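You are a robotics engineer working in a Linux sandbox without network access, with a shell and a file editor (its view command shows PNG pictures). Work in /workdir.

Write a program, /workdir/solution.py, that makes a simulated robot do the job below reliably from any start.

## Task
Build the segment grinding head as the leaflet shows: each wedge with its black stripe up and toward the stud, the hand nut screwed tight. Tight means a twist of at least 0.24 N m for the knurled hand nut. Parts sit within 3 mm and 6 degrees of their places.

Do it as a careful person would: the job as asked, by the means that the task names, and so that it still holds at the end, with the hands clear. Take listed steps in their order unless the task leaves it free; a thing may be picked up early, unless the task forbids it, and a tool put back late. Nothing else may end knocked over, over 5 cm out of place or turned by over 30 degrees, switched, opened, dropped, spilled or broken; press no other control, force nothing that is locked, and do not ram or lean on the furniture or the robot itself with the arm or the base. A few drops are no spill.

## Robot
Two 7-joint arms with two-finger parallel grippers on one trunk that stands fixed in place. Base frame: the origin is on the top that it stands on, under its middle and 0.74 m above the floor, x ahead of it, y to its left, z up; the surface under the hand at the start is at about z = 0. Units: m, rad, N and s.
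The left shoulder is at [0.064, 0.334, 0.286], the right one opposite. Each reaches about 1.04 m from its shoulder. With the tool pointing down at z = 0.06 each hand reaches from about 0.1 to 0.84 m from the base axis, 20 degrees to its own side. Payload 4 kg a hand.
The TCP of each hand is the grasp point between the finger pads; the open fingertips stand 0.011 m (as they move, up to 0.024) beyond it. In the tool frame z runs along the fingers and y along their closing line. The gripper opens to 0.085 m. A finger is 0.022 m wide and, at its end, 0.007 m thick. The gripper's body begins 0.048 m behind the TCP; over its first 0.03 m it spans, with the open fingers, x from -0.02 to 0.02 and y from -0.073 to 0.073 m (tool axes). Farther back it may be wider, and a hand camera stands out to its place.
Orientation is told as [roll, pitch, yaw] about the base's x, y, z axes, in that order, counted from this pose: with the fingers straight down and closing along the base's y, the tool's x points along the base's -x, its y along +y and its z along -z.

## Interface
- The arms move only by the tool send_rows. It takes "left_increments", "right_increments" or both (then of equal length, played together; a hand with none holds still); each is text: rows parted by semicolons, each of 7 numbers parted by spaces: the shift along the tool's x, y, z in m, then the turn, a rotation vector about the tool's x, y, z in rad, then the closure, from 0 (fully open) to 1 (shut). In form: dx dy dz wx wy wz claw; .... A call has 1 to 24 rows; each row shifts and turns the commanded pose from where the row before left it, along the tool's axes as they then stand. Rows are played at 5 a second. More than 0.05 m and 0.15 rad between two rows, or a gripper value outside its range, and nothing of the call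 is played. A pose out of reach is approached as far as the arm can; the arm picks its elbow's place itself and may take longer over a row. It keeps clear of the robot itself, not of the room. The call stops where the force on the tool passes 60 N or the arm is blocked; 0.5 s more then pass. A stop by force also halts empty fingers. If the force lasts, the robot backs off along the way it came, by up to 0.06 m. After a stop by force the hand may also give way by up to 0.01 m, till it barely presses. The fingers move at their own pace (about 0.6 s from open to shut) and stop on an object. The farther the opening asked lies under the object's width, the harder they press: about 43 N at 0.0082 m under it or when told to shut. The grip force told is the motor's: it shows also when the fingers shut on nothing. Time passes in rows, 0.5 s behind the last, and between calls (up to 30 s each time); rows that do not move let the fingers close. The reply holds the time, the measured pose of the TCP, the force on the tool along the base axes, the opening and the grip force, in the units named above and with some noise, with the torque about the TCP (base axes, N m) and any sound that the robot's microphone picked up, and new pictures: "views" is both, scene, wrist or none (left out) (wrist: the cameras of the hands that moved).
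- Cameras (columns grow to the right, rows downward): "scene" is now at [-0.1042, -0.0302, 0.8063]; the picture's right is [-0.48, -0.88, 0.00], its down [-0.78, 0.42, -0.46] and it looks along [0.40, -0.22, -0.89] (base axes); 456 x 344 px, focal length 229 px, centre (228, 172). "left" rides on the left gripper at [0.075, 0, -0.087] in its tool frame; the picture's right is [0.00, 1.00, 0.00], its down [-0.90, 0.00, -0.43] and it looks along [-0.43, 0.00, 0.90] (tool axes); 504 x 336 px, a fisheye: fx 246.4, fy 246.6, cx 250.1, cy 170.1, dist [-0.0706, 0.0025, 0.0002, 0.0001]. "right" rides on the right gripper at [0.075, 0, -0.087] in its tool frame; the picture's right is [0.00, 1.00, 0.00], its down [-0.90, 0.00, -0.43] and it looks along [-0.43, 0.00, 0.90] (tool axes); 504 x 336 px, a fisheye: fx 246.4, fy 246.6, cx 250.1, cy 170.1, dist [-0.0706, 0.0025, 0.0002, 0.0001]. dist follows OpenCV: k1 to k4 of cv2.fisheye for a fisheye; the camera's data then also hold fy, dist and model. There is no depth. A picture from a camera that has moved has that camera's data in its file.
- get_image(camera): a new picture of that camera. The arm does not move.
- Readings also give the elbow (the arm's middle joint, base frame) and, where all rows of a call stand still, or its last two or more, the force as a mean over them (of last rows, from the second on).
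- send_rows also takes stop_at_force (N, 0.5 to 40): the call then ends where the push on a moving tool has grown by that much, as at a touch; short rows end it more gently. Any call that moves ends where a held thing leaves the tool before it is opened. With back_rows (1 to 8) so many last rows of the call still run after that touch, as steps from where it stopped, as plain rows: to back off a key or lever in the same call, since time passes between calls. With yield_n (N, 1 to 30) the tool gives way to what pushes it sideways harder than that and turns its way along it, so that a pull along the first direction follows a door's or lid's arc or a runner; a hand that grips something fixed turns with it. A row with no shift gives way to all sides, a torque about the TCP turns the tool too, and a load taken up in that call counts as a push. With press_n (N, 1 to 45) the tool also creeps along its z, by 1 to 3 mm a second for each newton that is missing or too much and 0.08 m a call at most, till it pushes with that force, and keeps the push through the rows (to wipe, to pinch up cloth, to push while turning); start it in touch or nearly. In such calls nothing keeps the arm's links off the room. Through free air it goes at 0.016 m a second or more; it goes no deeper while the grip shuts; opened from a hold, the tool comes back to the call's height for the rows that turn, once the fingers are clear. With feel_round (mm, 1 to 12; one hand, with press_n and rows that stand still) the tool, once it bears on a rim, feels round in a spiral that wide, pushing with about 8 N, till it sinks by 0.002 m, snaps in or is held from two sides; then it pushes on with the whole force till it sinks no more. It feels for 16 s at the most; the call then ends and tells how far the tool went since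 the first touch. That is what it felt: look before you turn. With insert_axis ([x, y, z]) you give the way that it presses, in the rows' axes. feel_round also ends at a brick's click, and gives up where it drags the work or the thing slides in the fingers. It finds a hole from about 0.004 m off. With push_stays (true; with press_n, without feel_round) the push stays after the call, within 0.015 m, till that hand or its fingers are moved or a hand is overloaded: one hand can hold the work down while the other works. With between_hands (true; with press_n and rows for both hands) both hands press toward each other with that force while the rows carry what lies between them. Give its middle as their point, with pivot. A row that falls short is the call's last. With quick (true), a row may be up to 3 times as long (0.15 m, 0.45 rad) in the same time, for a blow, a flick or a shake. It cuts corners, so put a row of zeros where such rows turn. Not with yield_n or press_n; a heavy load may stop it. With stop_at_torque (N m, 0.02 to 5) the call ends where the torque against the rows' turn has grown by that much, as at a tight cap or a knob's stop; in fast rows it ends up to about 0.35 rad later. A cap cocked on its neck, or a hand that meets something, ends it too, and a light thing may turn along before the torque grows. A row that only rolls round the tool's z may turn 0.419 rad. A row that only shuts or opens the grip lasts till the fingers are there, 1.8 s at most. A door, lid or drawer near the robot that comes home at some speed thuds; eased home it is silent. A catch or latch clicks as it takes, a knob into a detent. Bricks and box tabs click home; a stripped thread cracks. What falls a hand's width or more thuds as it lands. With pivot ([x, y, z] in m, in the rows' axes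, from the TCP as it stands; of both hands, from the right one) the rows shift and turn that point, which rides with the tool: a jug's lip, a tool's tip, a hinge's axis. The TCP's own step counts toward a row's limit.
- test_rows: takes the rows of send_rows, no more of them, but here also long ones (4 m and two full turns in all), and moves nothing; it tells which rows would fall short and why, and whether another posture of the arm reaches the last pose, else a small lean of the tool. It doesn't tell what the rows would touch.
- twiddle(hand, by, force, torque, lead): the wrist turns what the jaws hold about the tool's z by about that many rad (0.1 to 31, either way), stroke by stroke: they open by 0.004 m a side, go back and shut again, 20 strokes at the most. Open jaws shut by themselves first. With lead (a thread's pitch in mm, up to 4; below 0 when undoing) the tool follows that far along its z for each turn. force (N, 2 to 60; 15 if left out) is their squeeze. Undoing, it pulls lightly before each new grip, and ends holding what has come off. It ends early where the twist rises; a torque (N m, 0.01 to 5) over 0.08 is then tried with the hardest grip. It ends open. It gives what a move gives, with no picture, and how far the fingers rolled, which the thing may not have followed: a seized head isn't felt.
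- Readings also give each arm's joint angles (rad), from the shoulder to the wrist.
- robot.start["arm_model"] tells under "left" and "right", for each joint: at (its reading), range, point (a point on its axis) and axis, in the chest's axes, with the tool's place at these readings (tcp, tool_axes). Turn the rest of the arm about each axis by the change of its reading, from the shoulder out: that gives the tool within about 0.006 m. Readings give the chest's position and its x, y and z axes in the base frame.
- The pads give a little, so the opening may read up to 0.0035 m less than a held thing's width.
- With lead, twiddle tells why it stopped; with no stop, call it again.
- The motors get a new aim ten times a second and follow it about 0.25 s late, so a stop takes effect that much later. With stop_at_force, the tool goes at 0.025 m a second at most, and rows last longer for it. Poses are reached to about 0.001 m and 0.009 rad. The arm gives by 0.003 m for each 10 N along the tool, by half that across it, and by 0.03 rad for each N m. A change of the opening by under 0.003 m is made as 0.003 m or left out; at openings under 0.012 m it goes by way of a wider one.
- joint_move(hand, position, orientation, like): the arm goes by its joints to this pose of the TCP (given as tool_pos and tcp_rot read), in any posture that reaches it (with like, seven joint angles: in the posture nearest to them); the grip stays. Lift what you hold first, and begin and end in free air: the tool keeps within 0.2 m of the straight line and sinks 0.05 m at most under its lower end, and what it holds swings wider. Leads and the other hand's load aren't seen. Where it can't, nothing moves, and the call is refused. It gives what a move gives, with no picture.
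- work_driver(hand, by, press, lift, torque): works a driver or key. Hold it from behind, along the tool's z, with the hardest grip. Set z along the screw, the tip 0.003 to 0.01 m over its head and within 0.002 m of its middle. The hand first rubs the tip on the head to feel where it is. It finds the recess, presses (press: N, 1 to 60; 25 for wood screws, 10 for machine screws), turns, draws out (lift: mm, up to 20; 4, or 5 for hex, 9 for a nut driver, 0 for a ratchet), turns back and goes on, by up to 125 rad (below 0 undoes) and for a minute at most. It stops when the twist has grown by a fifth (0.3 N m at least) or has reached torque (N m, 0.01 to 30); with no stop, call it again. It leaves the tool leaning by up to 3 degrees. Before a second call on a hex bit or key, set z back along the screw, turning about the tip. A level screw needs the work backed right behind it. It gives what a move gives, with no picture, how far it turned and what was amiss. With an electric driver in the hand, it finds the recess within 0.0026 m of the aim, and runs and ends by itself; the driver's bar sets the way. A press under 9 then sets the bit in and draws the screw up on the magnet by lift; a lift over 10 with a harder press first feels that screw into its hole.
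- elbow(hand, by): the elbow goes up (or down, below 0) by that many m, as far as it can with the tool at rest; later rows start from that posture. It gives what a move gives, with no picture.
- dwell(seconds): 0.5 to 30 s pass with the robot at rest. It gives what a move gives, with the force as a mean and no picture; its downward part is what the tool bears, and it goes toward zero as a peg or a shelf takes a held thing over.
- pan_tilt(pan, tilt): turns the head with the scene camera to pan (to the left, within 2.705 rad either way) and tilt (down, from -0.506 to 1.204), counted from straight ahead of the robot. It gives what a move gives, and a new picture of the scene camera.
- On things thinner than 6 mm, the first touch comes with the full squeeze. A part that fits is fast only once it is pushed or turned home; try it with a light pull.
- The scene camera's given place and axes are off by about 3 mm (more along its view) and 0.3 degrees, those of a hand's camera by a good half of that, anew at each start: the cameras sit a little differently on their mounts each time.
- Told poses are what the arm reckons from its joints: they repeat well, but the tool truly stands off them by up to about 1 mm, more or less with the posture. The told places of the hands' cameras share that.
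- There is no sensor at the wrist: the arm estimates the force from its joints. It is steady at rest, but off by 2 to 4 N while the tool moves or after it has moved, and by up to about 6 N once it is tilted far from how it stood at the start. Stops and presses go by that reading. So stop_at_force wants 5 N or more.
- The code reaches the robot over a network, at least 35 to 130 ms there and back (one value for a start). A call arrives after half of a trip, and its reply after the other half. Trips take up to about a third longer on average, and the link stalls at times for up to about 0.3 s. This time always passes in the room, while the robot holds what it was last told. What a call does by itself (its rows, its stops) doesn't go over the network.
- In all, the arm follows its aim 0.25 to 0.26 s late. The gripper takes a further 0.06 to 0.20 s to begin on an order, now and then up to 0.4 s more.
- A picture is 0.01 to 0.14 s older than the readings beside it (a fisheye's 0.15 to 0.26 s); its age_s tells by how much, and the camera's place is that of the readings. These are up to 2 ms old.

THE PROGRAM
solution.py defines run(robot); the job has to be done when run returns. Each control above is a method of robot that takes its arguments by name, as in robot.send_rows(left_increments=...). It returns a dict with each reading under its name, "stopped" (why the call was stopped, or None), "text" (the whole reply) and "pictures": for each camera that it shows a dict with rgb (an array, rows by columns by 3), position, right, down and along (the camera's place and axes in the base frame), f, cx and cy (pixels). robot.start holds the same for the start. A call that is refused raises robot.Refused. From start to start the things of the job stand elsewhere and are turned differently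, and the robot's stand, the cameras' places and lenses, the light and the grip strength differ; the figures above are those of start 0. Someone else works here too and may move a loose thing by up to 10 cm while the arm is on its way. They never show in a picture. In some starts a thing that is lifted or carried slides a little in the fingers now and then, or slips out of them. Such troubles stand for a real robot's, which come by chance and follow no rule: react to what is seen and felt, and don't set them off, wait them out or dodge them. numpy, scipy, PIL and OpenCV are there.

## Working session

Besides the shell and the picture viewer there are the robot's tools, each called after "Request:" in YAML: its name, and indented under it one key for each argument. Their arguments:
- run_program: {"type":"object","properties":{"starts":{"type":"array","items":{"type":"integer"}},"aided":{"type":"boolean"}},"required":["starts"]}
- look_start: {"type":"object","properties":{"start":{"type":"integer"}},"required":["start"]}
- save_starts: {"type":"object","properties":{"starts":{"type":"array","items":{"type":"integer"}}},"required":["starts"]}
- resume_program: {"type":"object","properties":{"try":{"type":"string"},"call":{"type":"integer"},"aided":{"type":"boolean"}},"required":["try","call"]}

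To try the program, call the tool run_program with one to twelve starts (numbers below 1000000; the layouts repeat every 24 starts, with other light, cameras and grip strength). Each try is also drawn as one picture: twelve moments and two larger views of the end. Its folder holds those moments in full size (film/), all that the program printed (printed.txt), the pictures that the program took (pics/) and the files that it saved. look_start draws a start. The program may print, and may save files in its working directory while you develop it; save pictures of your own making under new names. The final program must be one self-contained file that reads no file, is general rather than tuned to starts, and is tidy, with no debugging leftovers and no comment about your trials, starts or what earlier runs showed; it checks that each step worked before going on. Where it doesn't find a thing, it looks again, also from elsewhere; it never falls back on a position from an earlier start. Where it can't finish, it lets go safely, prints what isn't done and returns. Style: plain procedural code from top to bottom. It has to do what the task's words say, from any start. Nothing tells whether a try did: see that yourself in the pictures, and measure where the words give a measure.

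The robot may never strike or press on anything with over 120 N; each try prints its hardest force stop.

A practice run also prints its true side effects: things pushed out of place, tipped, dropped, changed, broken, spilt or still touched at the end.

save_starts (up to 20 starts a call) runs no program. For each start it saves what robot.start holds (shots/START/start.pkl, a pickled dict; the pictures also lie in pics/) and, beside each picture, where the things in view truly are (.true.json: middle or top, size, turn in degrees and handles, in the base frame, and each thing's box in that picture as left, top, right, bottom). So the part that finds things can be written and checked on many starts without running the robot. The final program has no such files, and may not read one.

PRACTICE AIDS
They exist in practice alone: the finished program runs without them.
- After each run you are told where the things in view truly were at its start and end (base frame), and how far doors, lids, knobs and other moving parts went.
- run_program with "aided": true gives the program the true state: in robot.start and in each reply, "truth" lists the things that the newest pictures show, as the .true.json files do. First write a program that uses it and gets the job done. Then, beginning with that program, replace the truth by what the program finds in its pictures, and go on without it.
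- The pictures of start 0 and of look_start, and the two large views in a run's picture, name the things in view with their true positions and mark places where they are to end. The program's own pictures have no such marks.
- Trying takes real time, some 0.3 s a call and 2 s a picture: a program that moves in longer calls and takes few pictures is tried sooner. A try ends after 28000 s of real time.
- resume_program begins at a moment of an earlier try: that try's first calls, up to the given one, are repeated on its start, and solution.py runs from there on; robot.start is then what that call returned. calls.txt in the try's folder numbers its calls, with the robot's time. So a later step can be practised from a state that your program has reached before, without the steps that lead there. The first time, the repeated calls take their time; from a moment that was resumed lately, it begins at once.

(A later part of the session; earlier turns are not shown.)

View /workdir/view/a.png

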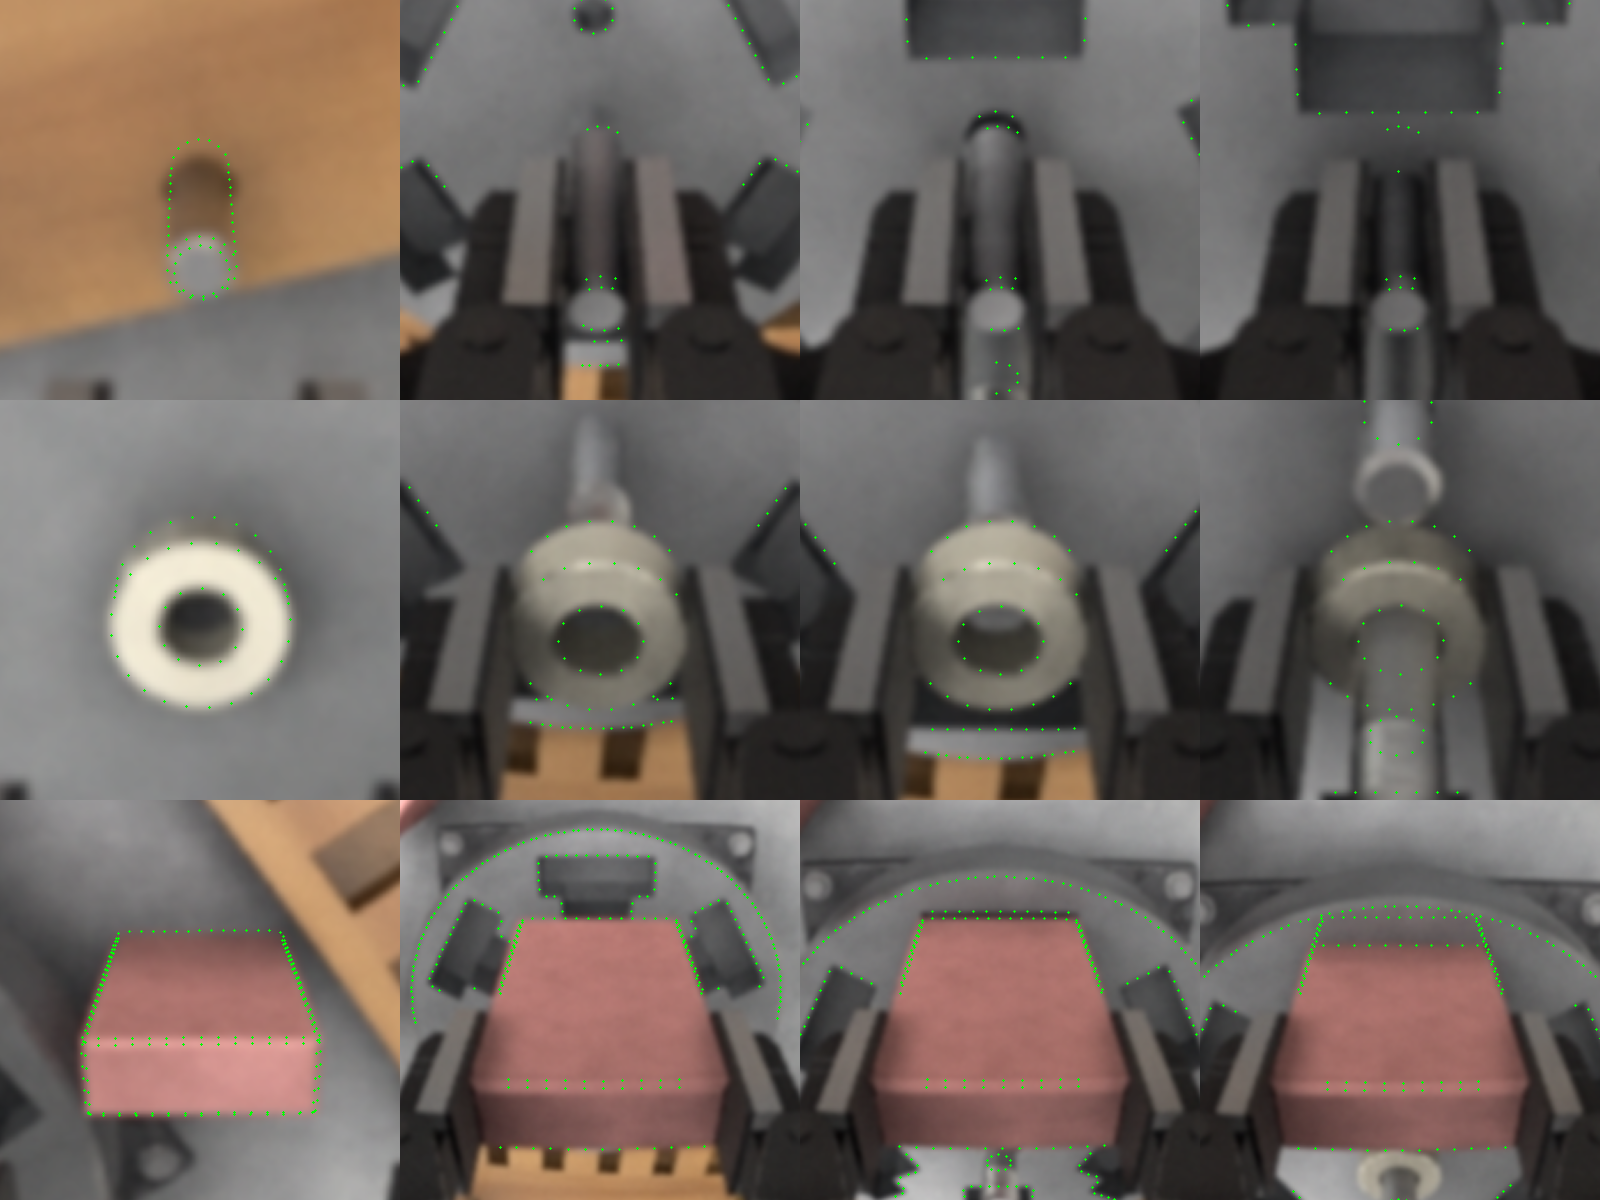

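```bash
cd /workdir; ls; cat build.sh; wc -l src/*.py; cat src/a_base.py
```

```text
__pycache__
build.sh
ck
col.py
dev.py
dims.py
fithead.py
geo.py
jf.py
kv.py
layouts.txt
lib.py
main.py
off.py
pics
runs
shots
solution.py
src
st.py
start0
t1.py
t2.py
t3.py
t4.py
t5.py
t6.py
view
vw.py
#!/bin/bash
cd /workdir; cat src/[a-z]_*.py > main.py
  284 src/a_base.py
  256 src/b_move.py
  168 src/c_see.py
  278 src/d_shape.py
  169 src/e_find.py
  116 src/f_plan.py
   51 src/g_job.py
 1322 total
"""Builds the segment grinding head: pins, sleeve, wedges, clamp disc, segments, hand nut.

Poses are 4 x 4 matrices in the base frame. The bench frame has its origin under the head's
stud, x toward the leaflet and y to the left. Lengths are in metres, angles in radians.
"""
import cv2
import numpy as np
from scipy import ndimage
from scipy.spatial import ConvexHull
from scipy.spatial.transform import Rotation

HANDS = ("left", "right")
OPEN = 0.085
DOWN = np.diag([-1.0, 1.0, -1.0])
UP = np.array([0.0, 0.0, 1.0])
LENS = np.array([0.075, 0.0, -0.087])

HEAD_TOP, HEAD_RADIUS = 0.056, 0.093
SLOT_OUTER, SLOT_MIDDLE, SLOT_INNER = 0.0813, 0.0627, 0.0479
SEGMENT_SLOT, WEDGE_SLOT = 0.0255, 0.0156
HOLE_PITCH, HOLE_RADIUS = 0.032, 0.0052
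STUD_TOP, STUD_RADIUS = 0.108, 0.006
WEDGE_HALF, WEDGE_SLOPE = 0.0077, np.radians(7)
PLATE, BOSS = 0.006, 0.018
POCKET_FLOOR, WEDGE_TOP, PIN_TOP = 0.029, 0.069, 0.085

LINK = {}     # the robot and its newest readings
ARMS = {}     # per hand: kinematics, commanded pose, asked opening, held part
CAMERAS = {}  # per camera: white balance, mount correction, rays
WORLD = {}    # bench frame, racks, parts, kept pictures


# ---------------------------------------------------------------- geometry

def turn(axis, angle):
    """Rotation matrices about a coordinate axis (0, 1 or 2)."""
    angle = np.asarray(angle, float)
    i, j = (axis + 1) % 3, (axis + 2) % 3
    R = np.zeros(angle.shape + (3, 3))
    R[..., axis, axis] = 1
    R[..., i, i] = R[..., j, j] = np.cos(angle)
    R[..., j, i] = np.sin(angle)
    R[..., i, j] = -np.sin(angle)
    return R


def spin(vector):
    """Rotation matrices of rotation vectors."""
    vector = np.asarray(vector, float)
    return Rotation.from_rotvec(vector.reshape(-1, 3)).as_matrix().reshape(vector.shape + (3,))


def pose(p=(0, 0, 0), R=np.eye(3)):
    p, R = np.asarray(p, float), np.asarray(R, float)
    T = np.zeros(np.broadcast_shapes(p.shape[:-1], R.shape[:-2]) + (4, 4))
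    T[..., :3, :3], T[..., :3, 3], T[..., 3, 3] = R, p, 1
    return T


def inverse(T):
    R = np.swapaxes(T[..., :3, :3], -1, -2)
    return pose(-(R @ T[..., :3, 3:])[..., 0], R)


def carry(T, points):
    return np.asarray(points) @ np.swapaxes(T[..., :3, :3], -1, -2) + T[..., None, :3, 3]


def shifted(T, by):
    return pose(T[..., :3, 3] + by, T[..., :3, :3])


def difference(A, B):
    """Distance and angle between two poses."""
    cosine = ((A[..., :3, :3] * B[..., :3, :3]).sum((-1, -2)) - 1) / 2
    return norm(A[..., :3, 3] - B[..., :3, 3]), np.arccos(np.clip(cosine, -1, 1))


def norm(v):
    return np.sqrt((np.asarray(v) ** 2).sum(-1))


def wrap(angle):
    return (angle + np.pi) % (2 * np.pi) - np.pi


def lean_of(axis):
    """Rotation vector of the shortest turn from straight up to an axis."""
    side = np.cross(UP, axis) + [1e-12, 0, 0]
    return side / (norm(side) + 1e-30) * np.arctan2(norm(side), axis[2])


def grid(*axes):
    return np.stack(np.meshgrid(*axes, indexing="ij"), -1).reshape(-1, len(axes)).astype(float)


def box(T, size):
    return T, np.array(size) / 2, 0.0


def cylinder(T, radius, height):
    return T, np.array([0, 0, height / 2]), radius


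def rod(a, b, radius):
    """A cylinder round the line from a to b that also covers both ends."""
    length = norm(b - a)
    return cylinder(pose((a + b) / 2, spin(lean_of((b - a) / length))), radius, length + 1.7 * radius)


def distance(solid, points):
    """Signed distance of points from a box or a cylinder."""
    T, half, radius = solid
    d = np.abs((points - T[:3, 3]) @ T[:3, :3]) - half
    flat = np.hypot(np.maximum(d[..., 0], 0), np.maximum(d[..., 1], 0)) - radius
    flat += np.minimum(np.maximum(d[..., 0], d[..., 1]), 0)
    return np.hypot(np.maximum(flat, 0), np.maximum(d[..., 2], 0)) + np.minimum(np.maximum(flat, d[..., 2]), 0)


def ray_range(solid, origin, rays):
    """How far each ray runs to a solid; inf where it misses."""
    T, half, radius = solid
    o, d = (origin - T[:3, 3]) @ T[:3, :3], rays @ T[:3, :3] + 1e-9
    a, b = (-half - o) / d, (half - o) / d
    near, far = np.minimum(a, b), np.maximum(a, b)
    if radius:
        square = d[..., 0] ** 2 + d[..., 1] ** 2
        middle = -(d[..., :2] @ o[:2]) / square
        root = middle ** 2 - (o[:2] @ o[:2] - radius ** 2) / square
        chord = np.sign(root) * np.sqrt(np.abs(root))
        near[..., :2], far[..., :2] = (middle - chord)[..., None], (middle + chord)[..., None]
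    near, far = near.max(-1), far.min(-1)
    return np.where((near < far) & (near > 0), near, np.inf)


def clearance(centres, radii, solids):
    """Least gap between each set of balls and the solids, counted up to 0.05."""
    gap = np.full(centres.shape[:-1], 0.05)
    radii = np.broadcast_to(radii, gap.shape)
    for solid in solids:
        T, half, radius = solid
        extent = np.abs(T[:3, :3]) @ (half + [radius, radius, 0]) + 0.05 + radii.max(initial=0)
        near = np.abs(centres[..., 2] - T[2, 3]) < extent[2]
        near &= np.abs(centres[..., 1] - T[1, 3]) < extent[1]
        near &= np.abs(centres[..., 0] - T[0, 3]) < extent[0]
        gap[near] = np.minimum(gap[near], distance(solid, centres[near]) - radii[near])
    return gap.min(-1)


# ---------------------------------------------------------------- the robot's body

def read_arm(hand, start):
    """Takes the arm's joints back to zero, where its axes are z, y, z, y, z, y, z."""
    model = start["arm_model"][hand]
    points, axes = np.array(model["point"] + [model["tcp"]]), np.array(model["axis"])
    for i, angle in enumerate(model["at"]):
        R = spin(-axes[i] / norm(axes[i]) * angle)
        points[i + 1:] = (points[i + 1:] - points[i]) @ R.T + points[i]
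        axes[i + 1:] = axes[i + 1:] @ R.T
    points += start["chest position"]
    ARMS[hand] = {"points": points, "signs": np.sign(axes.sum(1)), "limits": np.array(model["range"]),
                  "shoulder": np.array([*points[0, :2], points[1, 2]]),
                  "aim": tool(hand), "opening": OPEN, "part": None}


def tool(hand):
    R = Rotation.from_euler("xyz", LINK["now"][hand + "_tcp_rot"]).as_matrix() @ DOWN
    return pose(LINK["now"][hand + "_tool_pos"], R)


def joints(hand):
    return np.array(LINK["now"][hand + "_joint angles"])


def width(hand):
    return LINK["now"][hand + "_gripper_width"]


def other(hand):
    return HANDS[hand == "left"]


def forward(hand, q):
    """The joints' places and the tool's pose."""
    arm = ARMS[hand]
    q = q * arm["signs"]
    R, places = np.eye(3), [np.broadcast_to(arm["points"][0], q.shape[:-1] + (3,))]
    for i, link in enumerate(np.diff(arm["points"], axis=0)):
        R = R @ turn(1 if i % 2 else 2, q[..., i])
        places.append(places[-1] + R @ link)
    return np.stack(places, -2), pose(places[-1], R * [-1, -1, 1])


def zyz(R, flip):
    """Angles about z, y and z that make R; of the two sets, flip (1 or -1) picks one."""
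    return (np.arctan2(flip * R[..., 1, 2], flip * R[..., 0, 2]), flip * np.arccos(np.clip(R[..., 2, 2], -1, 1)),
            np.arctan2(flip * R[..., 2, 1], -flip * R[..., 2, 0]))


def toward(direction):
    return turn(2, np.arctan2(direction[..., 1], direction[..., 0])) @ turn(1, np.arccos(direction[..., 2]))


def backward(hand, T, swivel):
    """Joint angles for tool poses, with the elbow swung out by swivel."""
    arm = ARMS[hand]
    upper, lower, last = np.diff(arm["points"][1::2, 2])
    wrist = T[..., :3, 3] - last * T[..., :3, 2] - arm["shoulder"]
    for _ in range(2):
        reach = norm(wrist)
        bend = np.arccos(np.clip((reach ** 2 - upper ** 2 - lower ** 2) / (2 * upper * lower), -1, 1))
        lift = np.arctan2(lower * np.sin(bend), upper + lower * np.cos(bend))
        A = toward(wrist / reach[..., None]) @ turn(2, swivel) @ turn(1, -lift)
        B = np.swapaxes(A @ turn(1, bend), -1, -2) @ (T[..., :3, :3] * [-1, -1, 1])
        angles = *zyz(A, np.where(A[..., 2, 0] < 0, 1, -1)), bend, *zyz(B, np.where(B[..., 0, 2] > 0, 1, -1))
        q = np.stack(np.broadcast_arrays(*angles), -1) * arm["signs"]
        wrist = wrist + T[..., :3, 3] - forward(hand, q)[1][..., :3, 3]
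    return q


def swivel_of(hand, q):
    places = forward(hand, q)[0] - ARMS[hand]["shoulder"]
    elbow = places[3] @ toward(places[5] / norm(places[5]))
    return np.arctan2(-elbow[1], -elbow[0])


def within_limits(hand, q, margin=0.08):
    low, high = ARMS[hand]["limits"].T
    inside = ((q > low + margin * np.array([1, 1, 1, 4, 1, 1, 1])) & (q < high - margin * np.array([1, 1, 1, 0.5, 1, 1, 2])))
    return inside.all(-1)


def tip_length(opening):
    """How far the fingertips stand beyond the TCP; they swing on an arc."""
    return np.sqrt(0.0571 ** 2 - (opening / 2 - 0.005) ** 2) - 0.0326


def hand_balls(opening):
    """The gripper, its camera and the wrist as balls (x, y, z, radius) in the tool frame."""
    side, tip, shut = opening / 2, tip_length(opening), OPEN - opening
    knuckle = np.array([0.063 - 0.1 * shut, -0.086 + 0.33 * shut])
    heel = np.array([side + 0.024, tip - 0.055])
    finger = [grid([-0.0075, 0, 0.0075], [side + 0.0037], tip - np.arange(0.004, 0.04, 0.0077), [0.004]),
              grid([-0.011, 0.011], [side, side + 0.0075], [tip], [0]),
              grid([-0.008, 0.008], [side + 0.009], [tip - 0.045], [0.009]),
              grid([-0.009, 0.009], [side / 2 + 0.011], [tip / 2 - 0.063], [0.012])]
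    finger += [grid([-0.008, 0.008], *(heel + t * (knuckle - heel))[:, None], [0.011]) for t in (0, 0.5, 1)]
    finger += [[[0, 0.016, -0.067, 0.02], [0, 0.028, -0.09, 0.022], [-0.042, 0.008, -0.093, 0.017],
                [-0.042, 0.008, -0.11, 0.017], [0.083, 0.009, -0.098, 0.021], [0.06, 0.022, -0.152, 0.027]]]
    finger = np.vstack(finger)
    body = grid([0], [0], [-0.13, -0.165, -0.2, -0.24, -0.28], [0.047])
    return np.vstack([finger, finger * [1, -1, 1, 1], [[0.055, 0, -0.112, 0.014]], body])


def arm_solids(hand):
    """The arm as it stands, from the shoulder to the fingertips."""
    places, T = forward(hand, joints(hand))
    return [rod(places[1], places[3], 0.06), rod(places[3], places[5], 0.055), rod(places[5], places[7], 0.045),
            box(T @ pose([0.022, 0, -0.075]), [0.16, 0.15, 0.2])]


def trunk_solids():
    """The parts of the robot that never move: the arms' pedestals and the camera post."""
    solids = [cylinder(pose([0, 0, 0.03]), 0.05, 0.06), box(pose([-0.04, 0, 0.065]), [0.18, 0.066, 0.035]),
              box(pose([-0.065, 0, 0.45], turn(1, -0.15)), [0.06, 0.04, 0.78])]
    for hand in HANDS:
        shoulder = ARMS[hand]["shoulder"]
        solids += [cylinder(pose(shoulder * [1, 1, 0.5]), 0.05, shoulder[2]), cylinder(pose(shoulder), 0.066, 0.11)]
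    return solids


def arm_gap(hand, q, solids):
    """Least gap of the arm's links from the solids, and of its hand from its upper arm."""
    places, T = forward(hand, q)
    share = np.linspace(0, 1, 5)[:, None]
    shoulder, elbow, wrist = (places[..., i:i + 1, :] for i in (1, 3, 5))
    links = np.concatenate([(shoulder + share * (elbow - shoulder))[..., 2:, :],
                            (elbow + share * (wrist - elbow))[..., 1:, :]], -2)
    gap = clearance(links, np.array([0.05, 0.055, 0.07, 0.06, 0.05, 0.05, 0.06]), solids)
    balls = hand_balls(OPEN)
    balls = balls[balls[:, 3] > 0.02]
    centres, upper = carry(T, balls[:, :3]) - shoulder, elbow - shoulder
    along = np.clip((centres * upper).sum(-1) / (upper ** 2).sum(-1), 0, 1)
    return np.minimum(gap, (norm(centres - along[..., None] * upper) - balls[:, 3] - 0.055).min(-1))
```

```bash
cd /workdir; cat src/b_move.py
```

```text
# ---------------------------------------------------------------- what stands in the room

def backdrop_solids():
    """The wall, the leaflets and the neighbouring job's things."""
    bench = WORLD["bench"]
    solids = [box(bench @ pose([0.89, 0, 0.5]), [1, 4, 3]),
              box(bench @ pose([0.05, 0.985, 0.025]), [0.4, 1.0, 0.05]),
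              box(bench @ pose([0.05, 1.04, 0.06]), [0.4, 0.92, 0.12])]
    for x, y, wide in ((0.182, 0, 0.43), (0.1, 0.85, 0.54)):
        solids.append(box(bench @ pose([x, y, 0], turn(1, 0.57)) @ pose([0.1, 0, 0.155]), [0.2, wide, 0.31]))
    return solids


def head_solids():
    bench = WORLD["bench"]
    return [box(bench @ pose([0, 0, 0.005]), [0.17, 0.17, 0.012]),
            cylinder(bench @ pose([0, 0, HEAD_TOP / 2]), HEAD_RADIUS, HEAD_TOP),
            cylinder(bench @ pose([0, 0, STUD_TOP / 2]), STUD_RADIUS, STUD_TOP)]


def bench_solids():
    return backdrop_solids() + head_solids()


def part_solids(leave_out=()):
    lying = [part for part in WORLD["parts"] if part["pose"] is not None and not any(part is p for p in leave_out)]
    return [solid for part in lying for solid in solids_of(part["kind"], part["pose"])]


def obstacles(hand, leave_out=()):
    table = box(pose([0, 0, WORLD["floor"] - 0.5]), [4, 4, 1])
    return [table] + trunk_solids() + bench_solids() + part_solids(leave_out) + arm_solids(other(hand))


def load_balls(hand):
    """The hand and what it holds, as balls in the tool frame."""
    arm = ARMS[hand]
    balls = hand_balls(OPEN if arm["part"] is None else width(hand))
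    if arm["part"] is None:
        return np.vstack([balls, hand_balls(arm["opening"])])
    corners = carry(arm["grip"], KINDS[arm["part"]["kind"]]["skin"])
    return np.vstack([balls, np.c_[corners, np.full(len(corners), 0.003)]])


def hand_gap(T, balls, solids):
    return clearance(carry(T, balls[:, :3]), balls[:, 3], solids)


# ---------------------------------------------------------------- moving

def note(reply, hand):
    """Keeps a reply's readings. Tells whether the hand got where it was sent."""
    LINK["now"] = reply
    off, turned = difference(ARMS[hand]["aim"], tool(hand))
    arrived = reply["stopped"] is None and off < 0.003 and turned < 0.02
    if reply["stopped"] is not None or "as far as the arm can" in reply["text"]:
        ARMS[hand]["aim"] = tool(hand)
    return arrived


def rows_for(hand, poses):
    steps = inverse(np.concatenate([ARMS[hand]["aim"][None], poses[:-1]])) @ poses
    rows = np.c_[steps[:, :3, 3], Rotation.from_matrix(steps[:, :3, :3]).as_rotvec(),
                 np.full(len(poses), np.clip(1 - ARMS[hand]["opening"] / OPEN, 0, 1))]
    return {hand + "_increments": "; ".join(" ".join(f"{v:.6f}" for v in row) for row in rows)}


def line(A, B, step=0.04):
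    """Poses on the straight way from A to B, without A."""
    off, turned = difference(A, B)
    count = int(max(off / step, turned / 0.13)) + 1
    share = np.arange(1, count + 1)[:, None] / count
    vector = Rotation.from_matrix(A[:3, :3].T @ B[:3, :3]).as_rotvec()
    return pose(A[:3, 3] + share * (B[:3, 3] - A[:3, 3]), A[:3, :3] @ spin(share * vector))


def in_reach(hand, poses):
    """Asks the robot whether it can follow these poses from where it stands."""
    some = poses[np.unique(np.linspace(0, len(poses) - 1, 24).round().astype(int))]
    try:
        return LINK["robot"].test_rows(**rows_for(hand, some))["text"].startswith("every row is in reach")
    except LINK["robot"].Refused:
        return False


def follow(hand, poses, **options):
    for first in range(0, len(poses), 24):
        rows = rows_for(hand, poses[first:first + 24])
        ARMS[hand]["aim"] = poses[first:first + 24][-1]
        reply = LINK["robot"].send_rows(**rows, **options)
        arrived = note(reply, hand)
        if reply["stopped"] is not None or "as far as the arm can" in reply["text"]:
            return False
    return arrived


def move(hand, T, step=0.04, **options):
    return follow(hand, line(ARMS[hand]["aim"], T, step), **options)


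def rest(hand, rows=1):
    follow(hand, np.array([ARMS[hand]["aim"]] * rows))


def set_opening(hand, opening):
    ARMS[hand]["opening"] = opening
    rest(hand)


def swing_joints(hand, T, q):
    angles = Rotation.from_matrix(T[:3, :3] @ DOWN).as_euler("xyz")
    try:
        reply = LINK["robot"].joint_move(hand=hand, position=T[:3, 3].tolist(), orientation=angles.tolist(), like=q.tolist())
    except LINK["robot"].Refused:
        return False
    ARMS[hand]["aim"] = T
    return note(reply, hand)


def polar(hand, T):
    """A tool pose seen from the arm's pedestal: bearing, radius, height, lean (2) and roll."""
    x, y = T[:2, 3] - ARMS[hand]["shoulder"][:2]
    R = turn(2, -np.arctan2(y, x)) @ T[:3, :3] @ DOWN
    lean = lean_of(R[:, 2])
    rolled = spin(-lean) @ R
    return np.array([np.arctan2(y, x), np.hypot(x, y), T[2, 3], *lean[:2], np.arctan2(rolled[1, 0], rolled[0, 0])])


def from_polar(hand, values):
    bearing, radius, height, lean_x, lean_y, roll = np.moveaxis(values, -1, 0)
    foot = ARMS[hand]["shoulder"]
    p = np.stack([foot[0] + radius * np.cos(bearing), foot[1] + radius * np.sin(bearing), height], -1)
    return pose(p, turn(2, bearing) @ spin(np.stack([lean_x, lean_y, 0 * roll], -1)) @ turn(2, roll) @ DOWN)


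def winding(hand, q):
    """How far the wrist is wound up, counted like the roll of polar."""
    q = q * ARMS[hand]["signs"]
    return -(q[..., 4] + q[..., 6])


def path_is_free(gaps):
    """A way may begin and end near things, but has to keep well off them in between."""
    share = np.linspace(0, 1, gaps.shape[-1])
    ends = np.minimum(gaps[..., :1] + 0.1 * share, gaps[..., -1:] + 0.1 * (1 - share)) - 0.002
    return (gaps >= np.minimum(ends, 0.025)).all(-1)


def arcs(hand, T, q):
    """Free ways to a pose that curve round the arm's pedestal, the shortest first."""
    now = joints(hand)
    a, b = polar(hand, ARMS[hand]["aim"]), polar(hand, T)
    wound = winding(hand, q) - winding(hand, now)
    b[5] = a[5] + wound + wrap(b[5] - a[5] - wound)
    share = np.linspace(0, 1, 41)[:, None]
    swivel = swivel_of(hand, now) + share[:, 0] * (swivel_of(hand, q) - swivel_of(hand, now))
    balls, solids = load_balls(hand), obstacles(hand)
    bulges = grid([0, 0.07, -0.07, 0.15, -0.15], [0, 0.04, 0.09, 0.16, 0.25])
    for out, up in bulges[np.argsort(norm(bulges * [1.5, 1]))]:
        values = a + share * (b - a) + np.sin(np.pi * share) ** 0.7 * [0, out, up, 0, 0, 0]
        poses = from_polar(hand, values)
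        angles = backward(hand, poses, swivel)
        bend = angles[3:-3, 3]
        if bend.max() > 2.52 or bend.min() < 0.2 or values[:, 1].min() < 0.05:
            continue
        if path_is_free(hand_gap(poses, balls, solids)) and path_is_free(arm_gap(hand, angles, solids)):
            off, turned = difference(poses[:-1], poses[1:])
            rows = np.r_[0, np.cumsum(np.maximum(off / 0.045, turned / 0.135) + 1e-6)]
            at = np.linspace(0, rows[-1], int(rows[-1]) + 2)[1:]
            yield from_polar(hand, np.stack([np.interp(at, rows, column) for column in values.T], -1))


def joint_way(hand, T, q):
    """Goes to a posture by the joints, straight or by way of one other posture."""
    now, balls, solids = joints(hand), load_balls(hand), obstacles(hand)
    share = np.linspace(0, 1, 16)[:, None]
    detours = np.random.default_rng(0).normal(size=(150, 7)) * np.linspace(0, 1, 150)[:, None] * [0.7, 0.5, 0.5, 0.7, 0.4, 0.6, 0]
    for detour in detours:
        via = (now + q) / 2 + detour
        angles = np.vstack([now + share * (via - now), via + share[1:] * (q - via)])
        if not within_limits(hand, via, 0):
            continue
        if path_is_free(hand_gap(forward(hand, angles)[1], balls, solids)) and path_is_free(arm_gap(hand, angles, solids)):
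            if np.abs(q - now).max() < 1 and not detour.any() or swing_joints(hand, forward(hand, via)[1], via):
                return swing_joints(hand, T, q)
    return False


def travel(hand, T, q):
    """Takes the hand through free air to the pose T, in about the posture q."""
    for tried, poses in enumerate(arcs(hand, T, q)):
        if in_reach(hand, poses):
            follow(hand, poses)
            break
        if tried == 2:
            break
    now = joints(hand)
    off, turned = difference(tool(hand), T)
    if off < 0.004 and turned < 0.03:
        if abs(swivel_of(hand, now) - swivel_of(hand, q)) < 0.35 and np.abs(now - q)[4:].max() < 0.9:
            return True
    return joint_way(hand, T, q)


SWIVELS = np.array([0, 0.3, -0.3, 0.6, -0.6, 0.95, -0.95])


def posture_for(hand, T, solids):
    """For tool poses in runs (runs x steps): the posture at each run's first pose, and its cost."""
    q = backward(hand, T[:, None], SWIVELS[:, None])
    fine = within_limits(hand, q).all(-1) & (np.abs(q[..., 5]).min(-1) > 0.15)
    fine &= np.abs(q[..., 4:] - q[..., :1, 4:]).max((-1, -2)) < 1.2
    if fine.any():
        fine[fine] = arm_gap(hand, q[fine], solids).min(-1) > 0.008
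    strain = np.clip(0.45 - np.abs(q[..., 5]), 0, 1) * 3 + np.clip(q[..., 3] - 2.4, 0, 1) * 6 + np.clip(0.7 - q[..., 3], 0, 1) * 2
    cost = np.where(fine, np.abs(SWIVELS) + strain.max(-1), np.inf)
    best = cost.argmin(1)
    return q[np.arange(len(T)), best, 0], cost.min(1)


def effort(hand, T, q):
    """About how many seconds it takes to get to these poses and postures."""
    off = norm(T[..., :3, 3] - tool(hand)[:3, 3])
    return 4 * off + 1.4 * np.abs(q - joints(hand))[..., 4:].max(-1)


def go_to_best(hand, poses, costs, gap=0.02, limit=np.inf):
    """Goes to the cheapest of these poses that is free and in reach."""
    balls, solids = load_balls(hand), obstacles(hand)
    order = np.argsort(costs)
    order = order[costs[order] < limit]
    for first in range(0, len(order), 250):
        some = order[first:first + 250]
        some = some[hand_gap(poses[some], balls, solids) > gap]
        if len(some):
            q, strain = posture_for(hand, poses[some, None], solids)
            total = costs[some] + strain + 0.1 * effort(hand, poses[some], q)
            for i in np.argsort(total)[:3]:
                if np.isfinite(total[i]) and travel(hand, poses[some[i]], q[i]):
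                    return True
    return False


def park(hand):
    """Takes an arm up and aside, out of the other's way."""
    side = np.sign(ARMS[hand]["shoulder"][1])
    values = grid(side * np.arange(1.3, 3.1, 0.25), [0.33, 0.28], [0.36], [0], [0], np.arange(-3, 3.2, 0.5))
    return go_to_best(hand, from_polar(hand, values), np.abs(side * values[:, 0] - 1.7), gap=0.04)


def take_turn(hand):
    if LINK["busy"] != hand:
        park(other(hand))
        LINK["busy"] = hand
```

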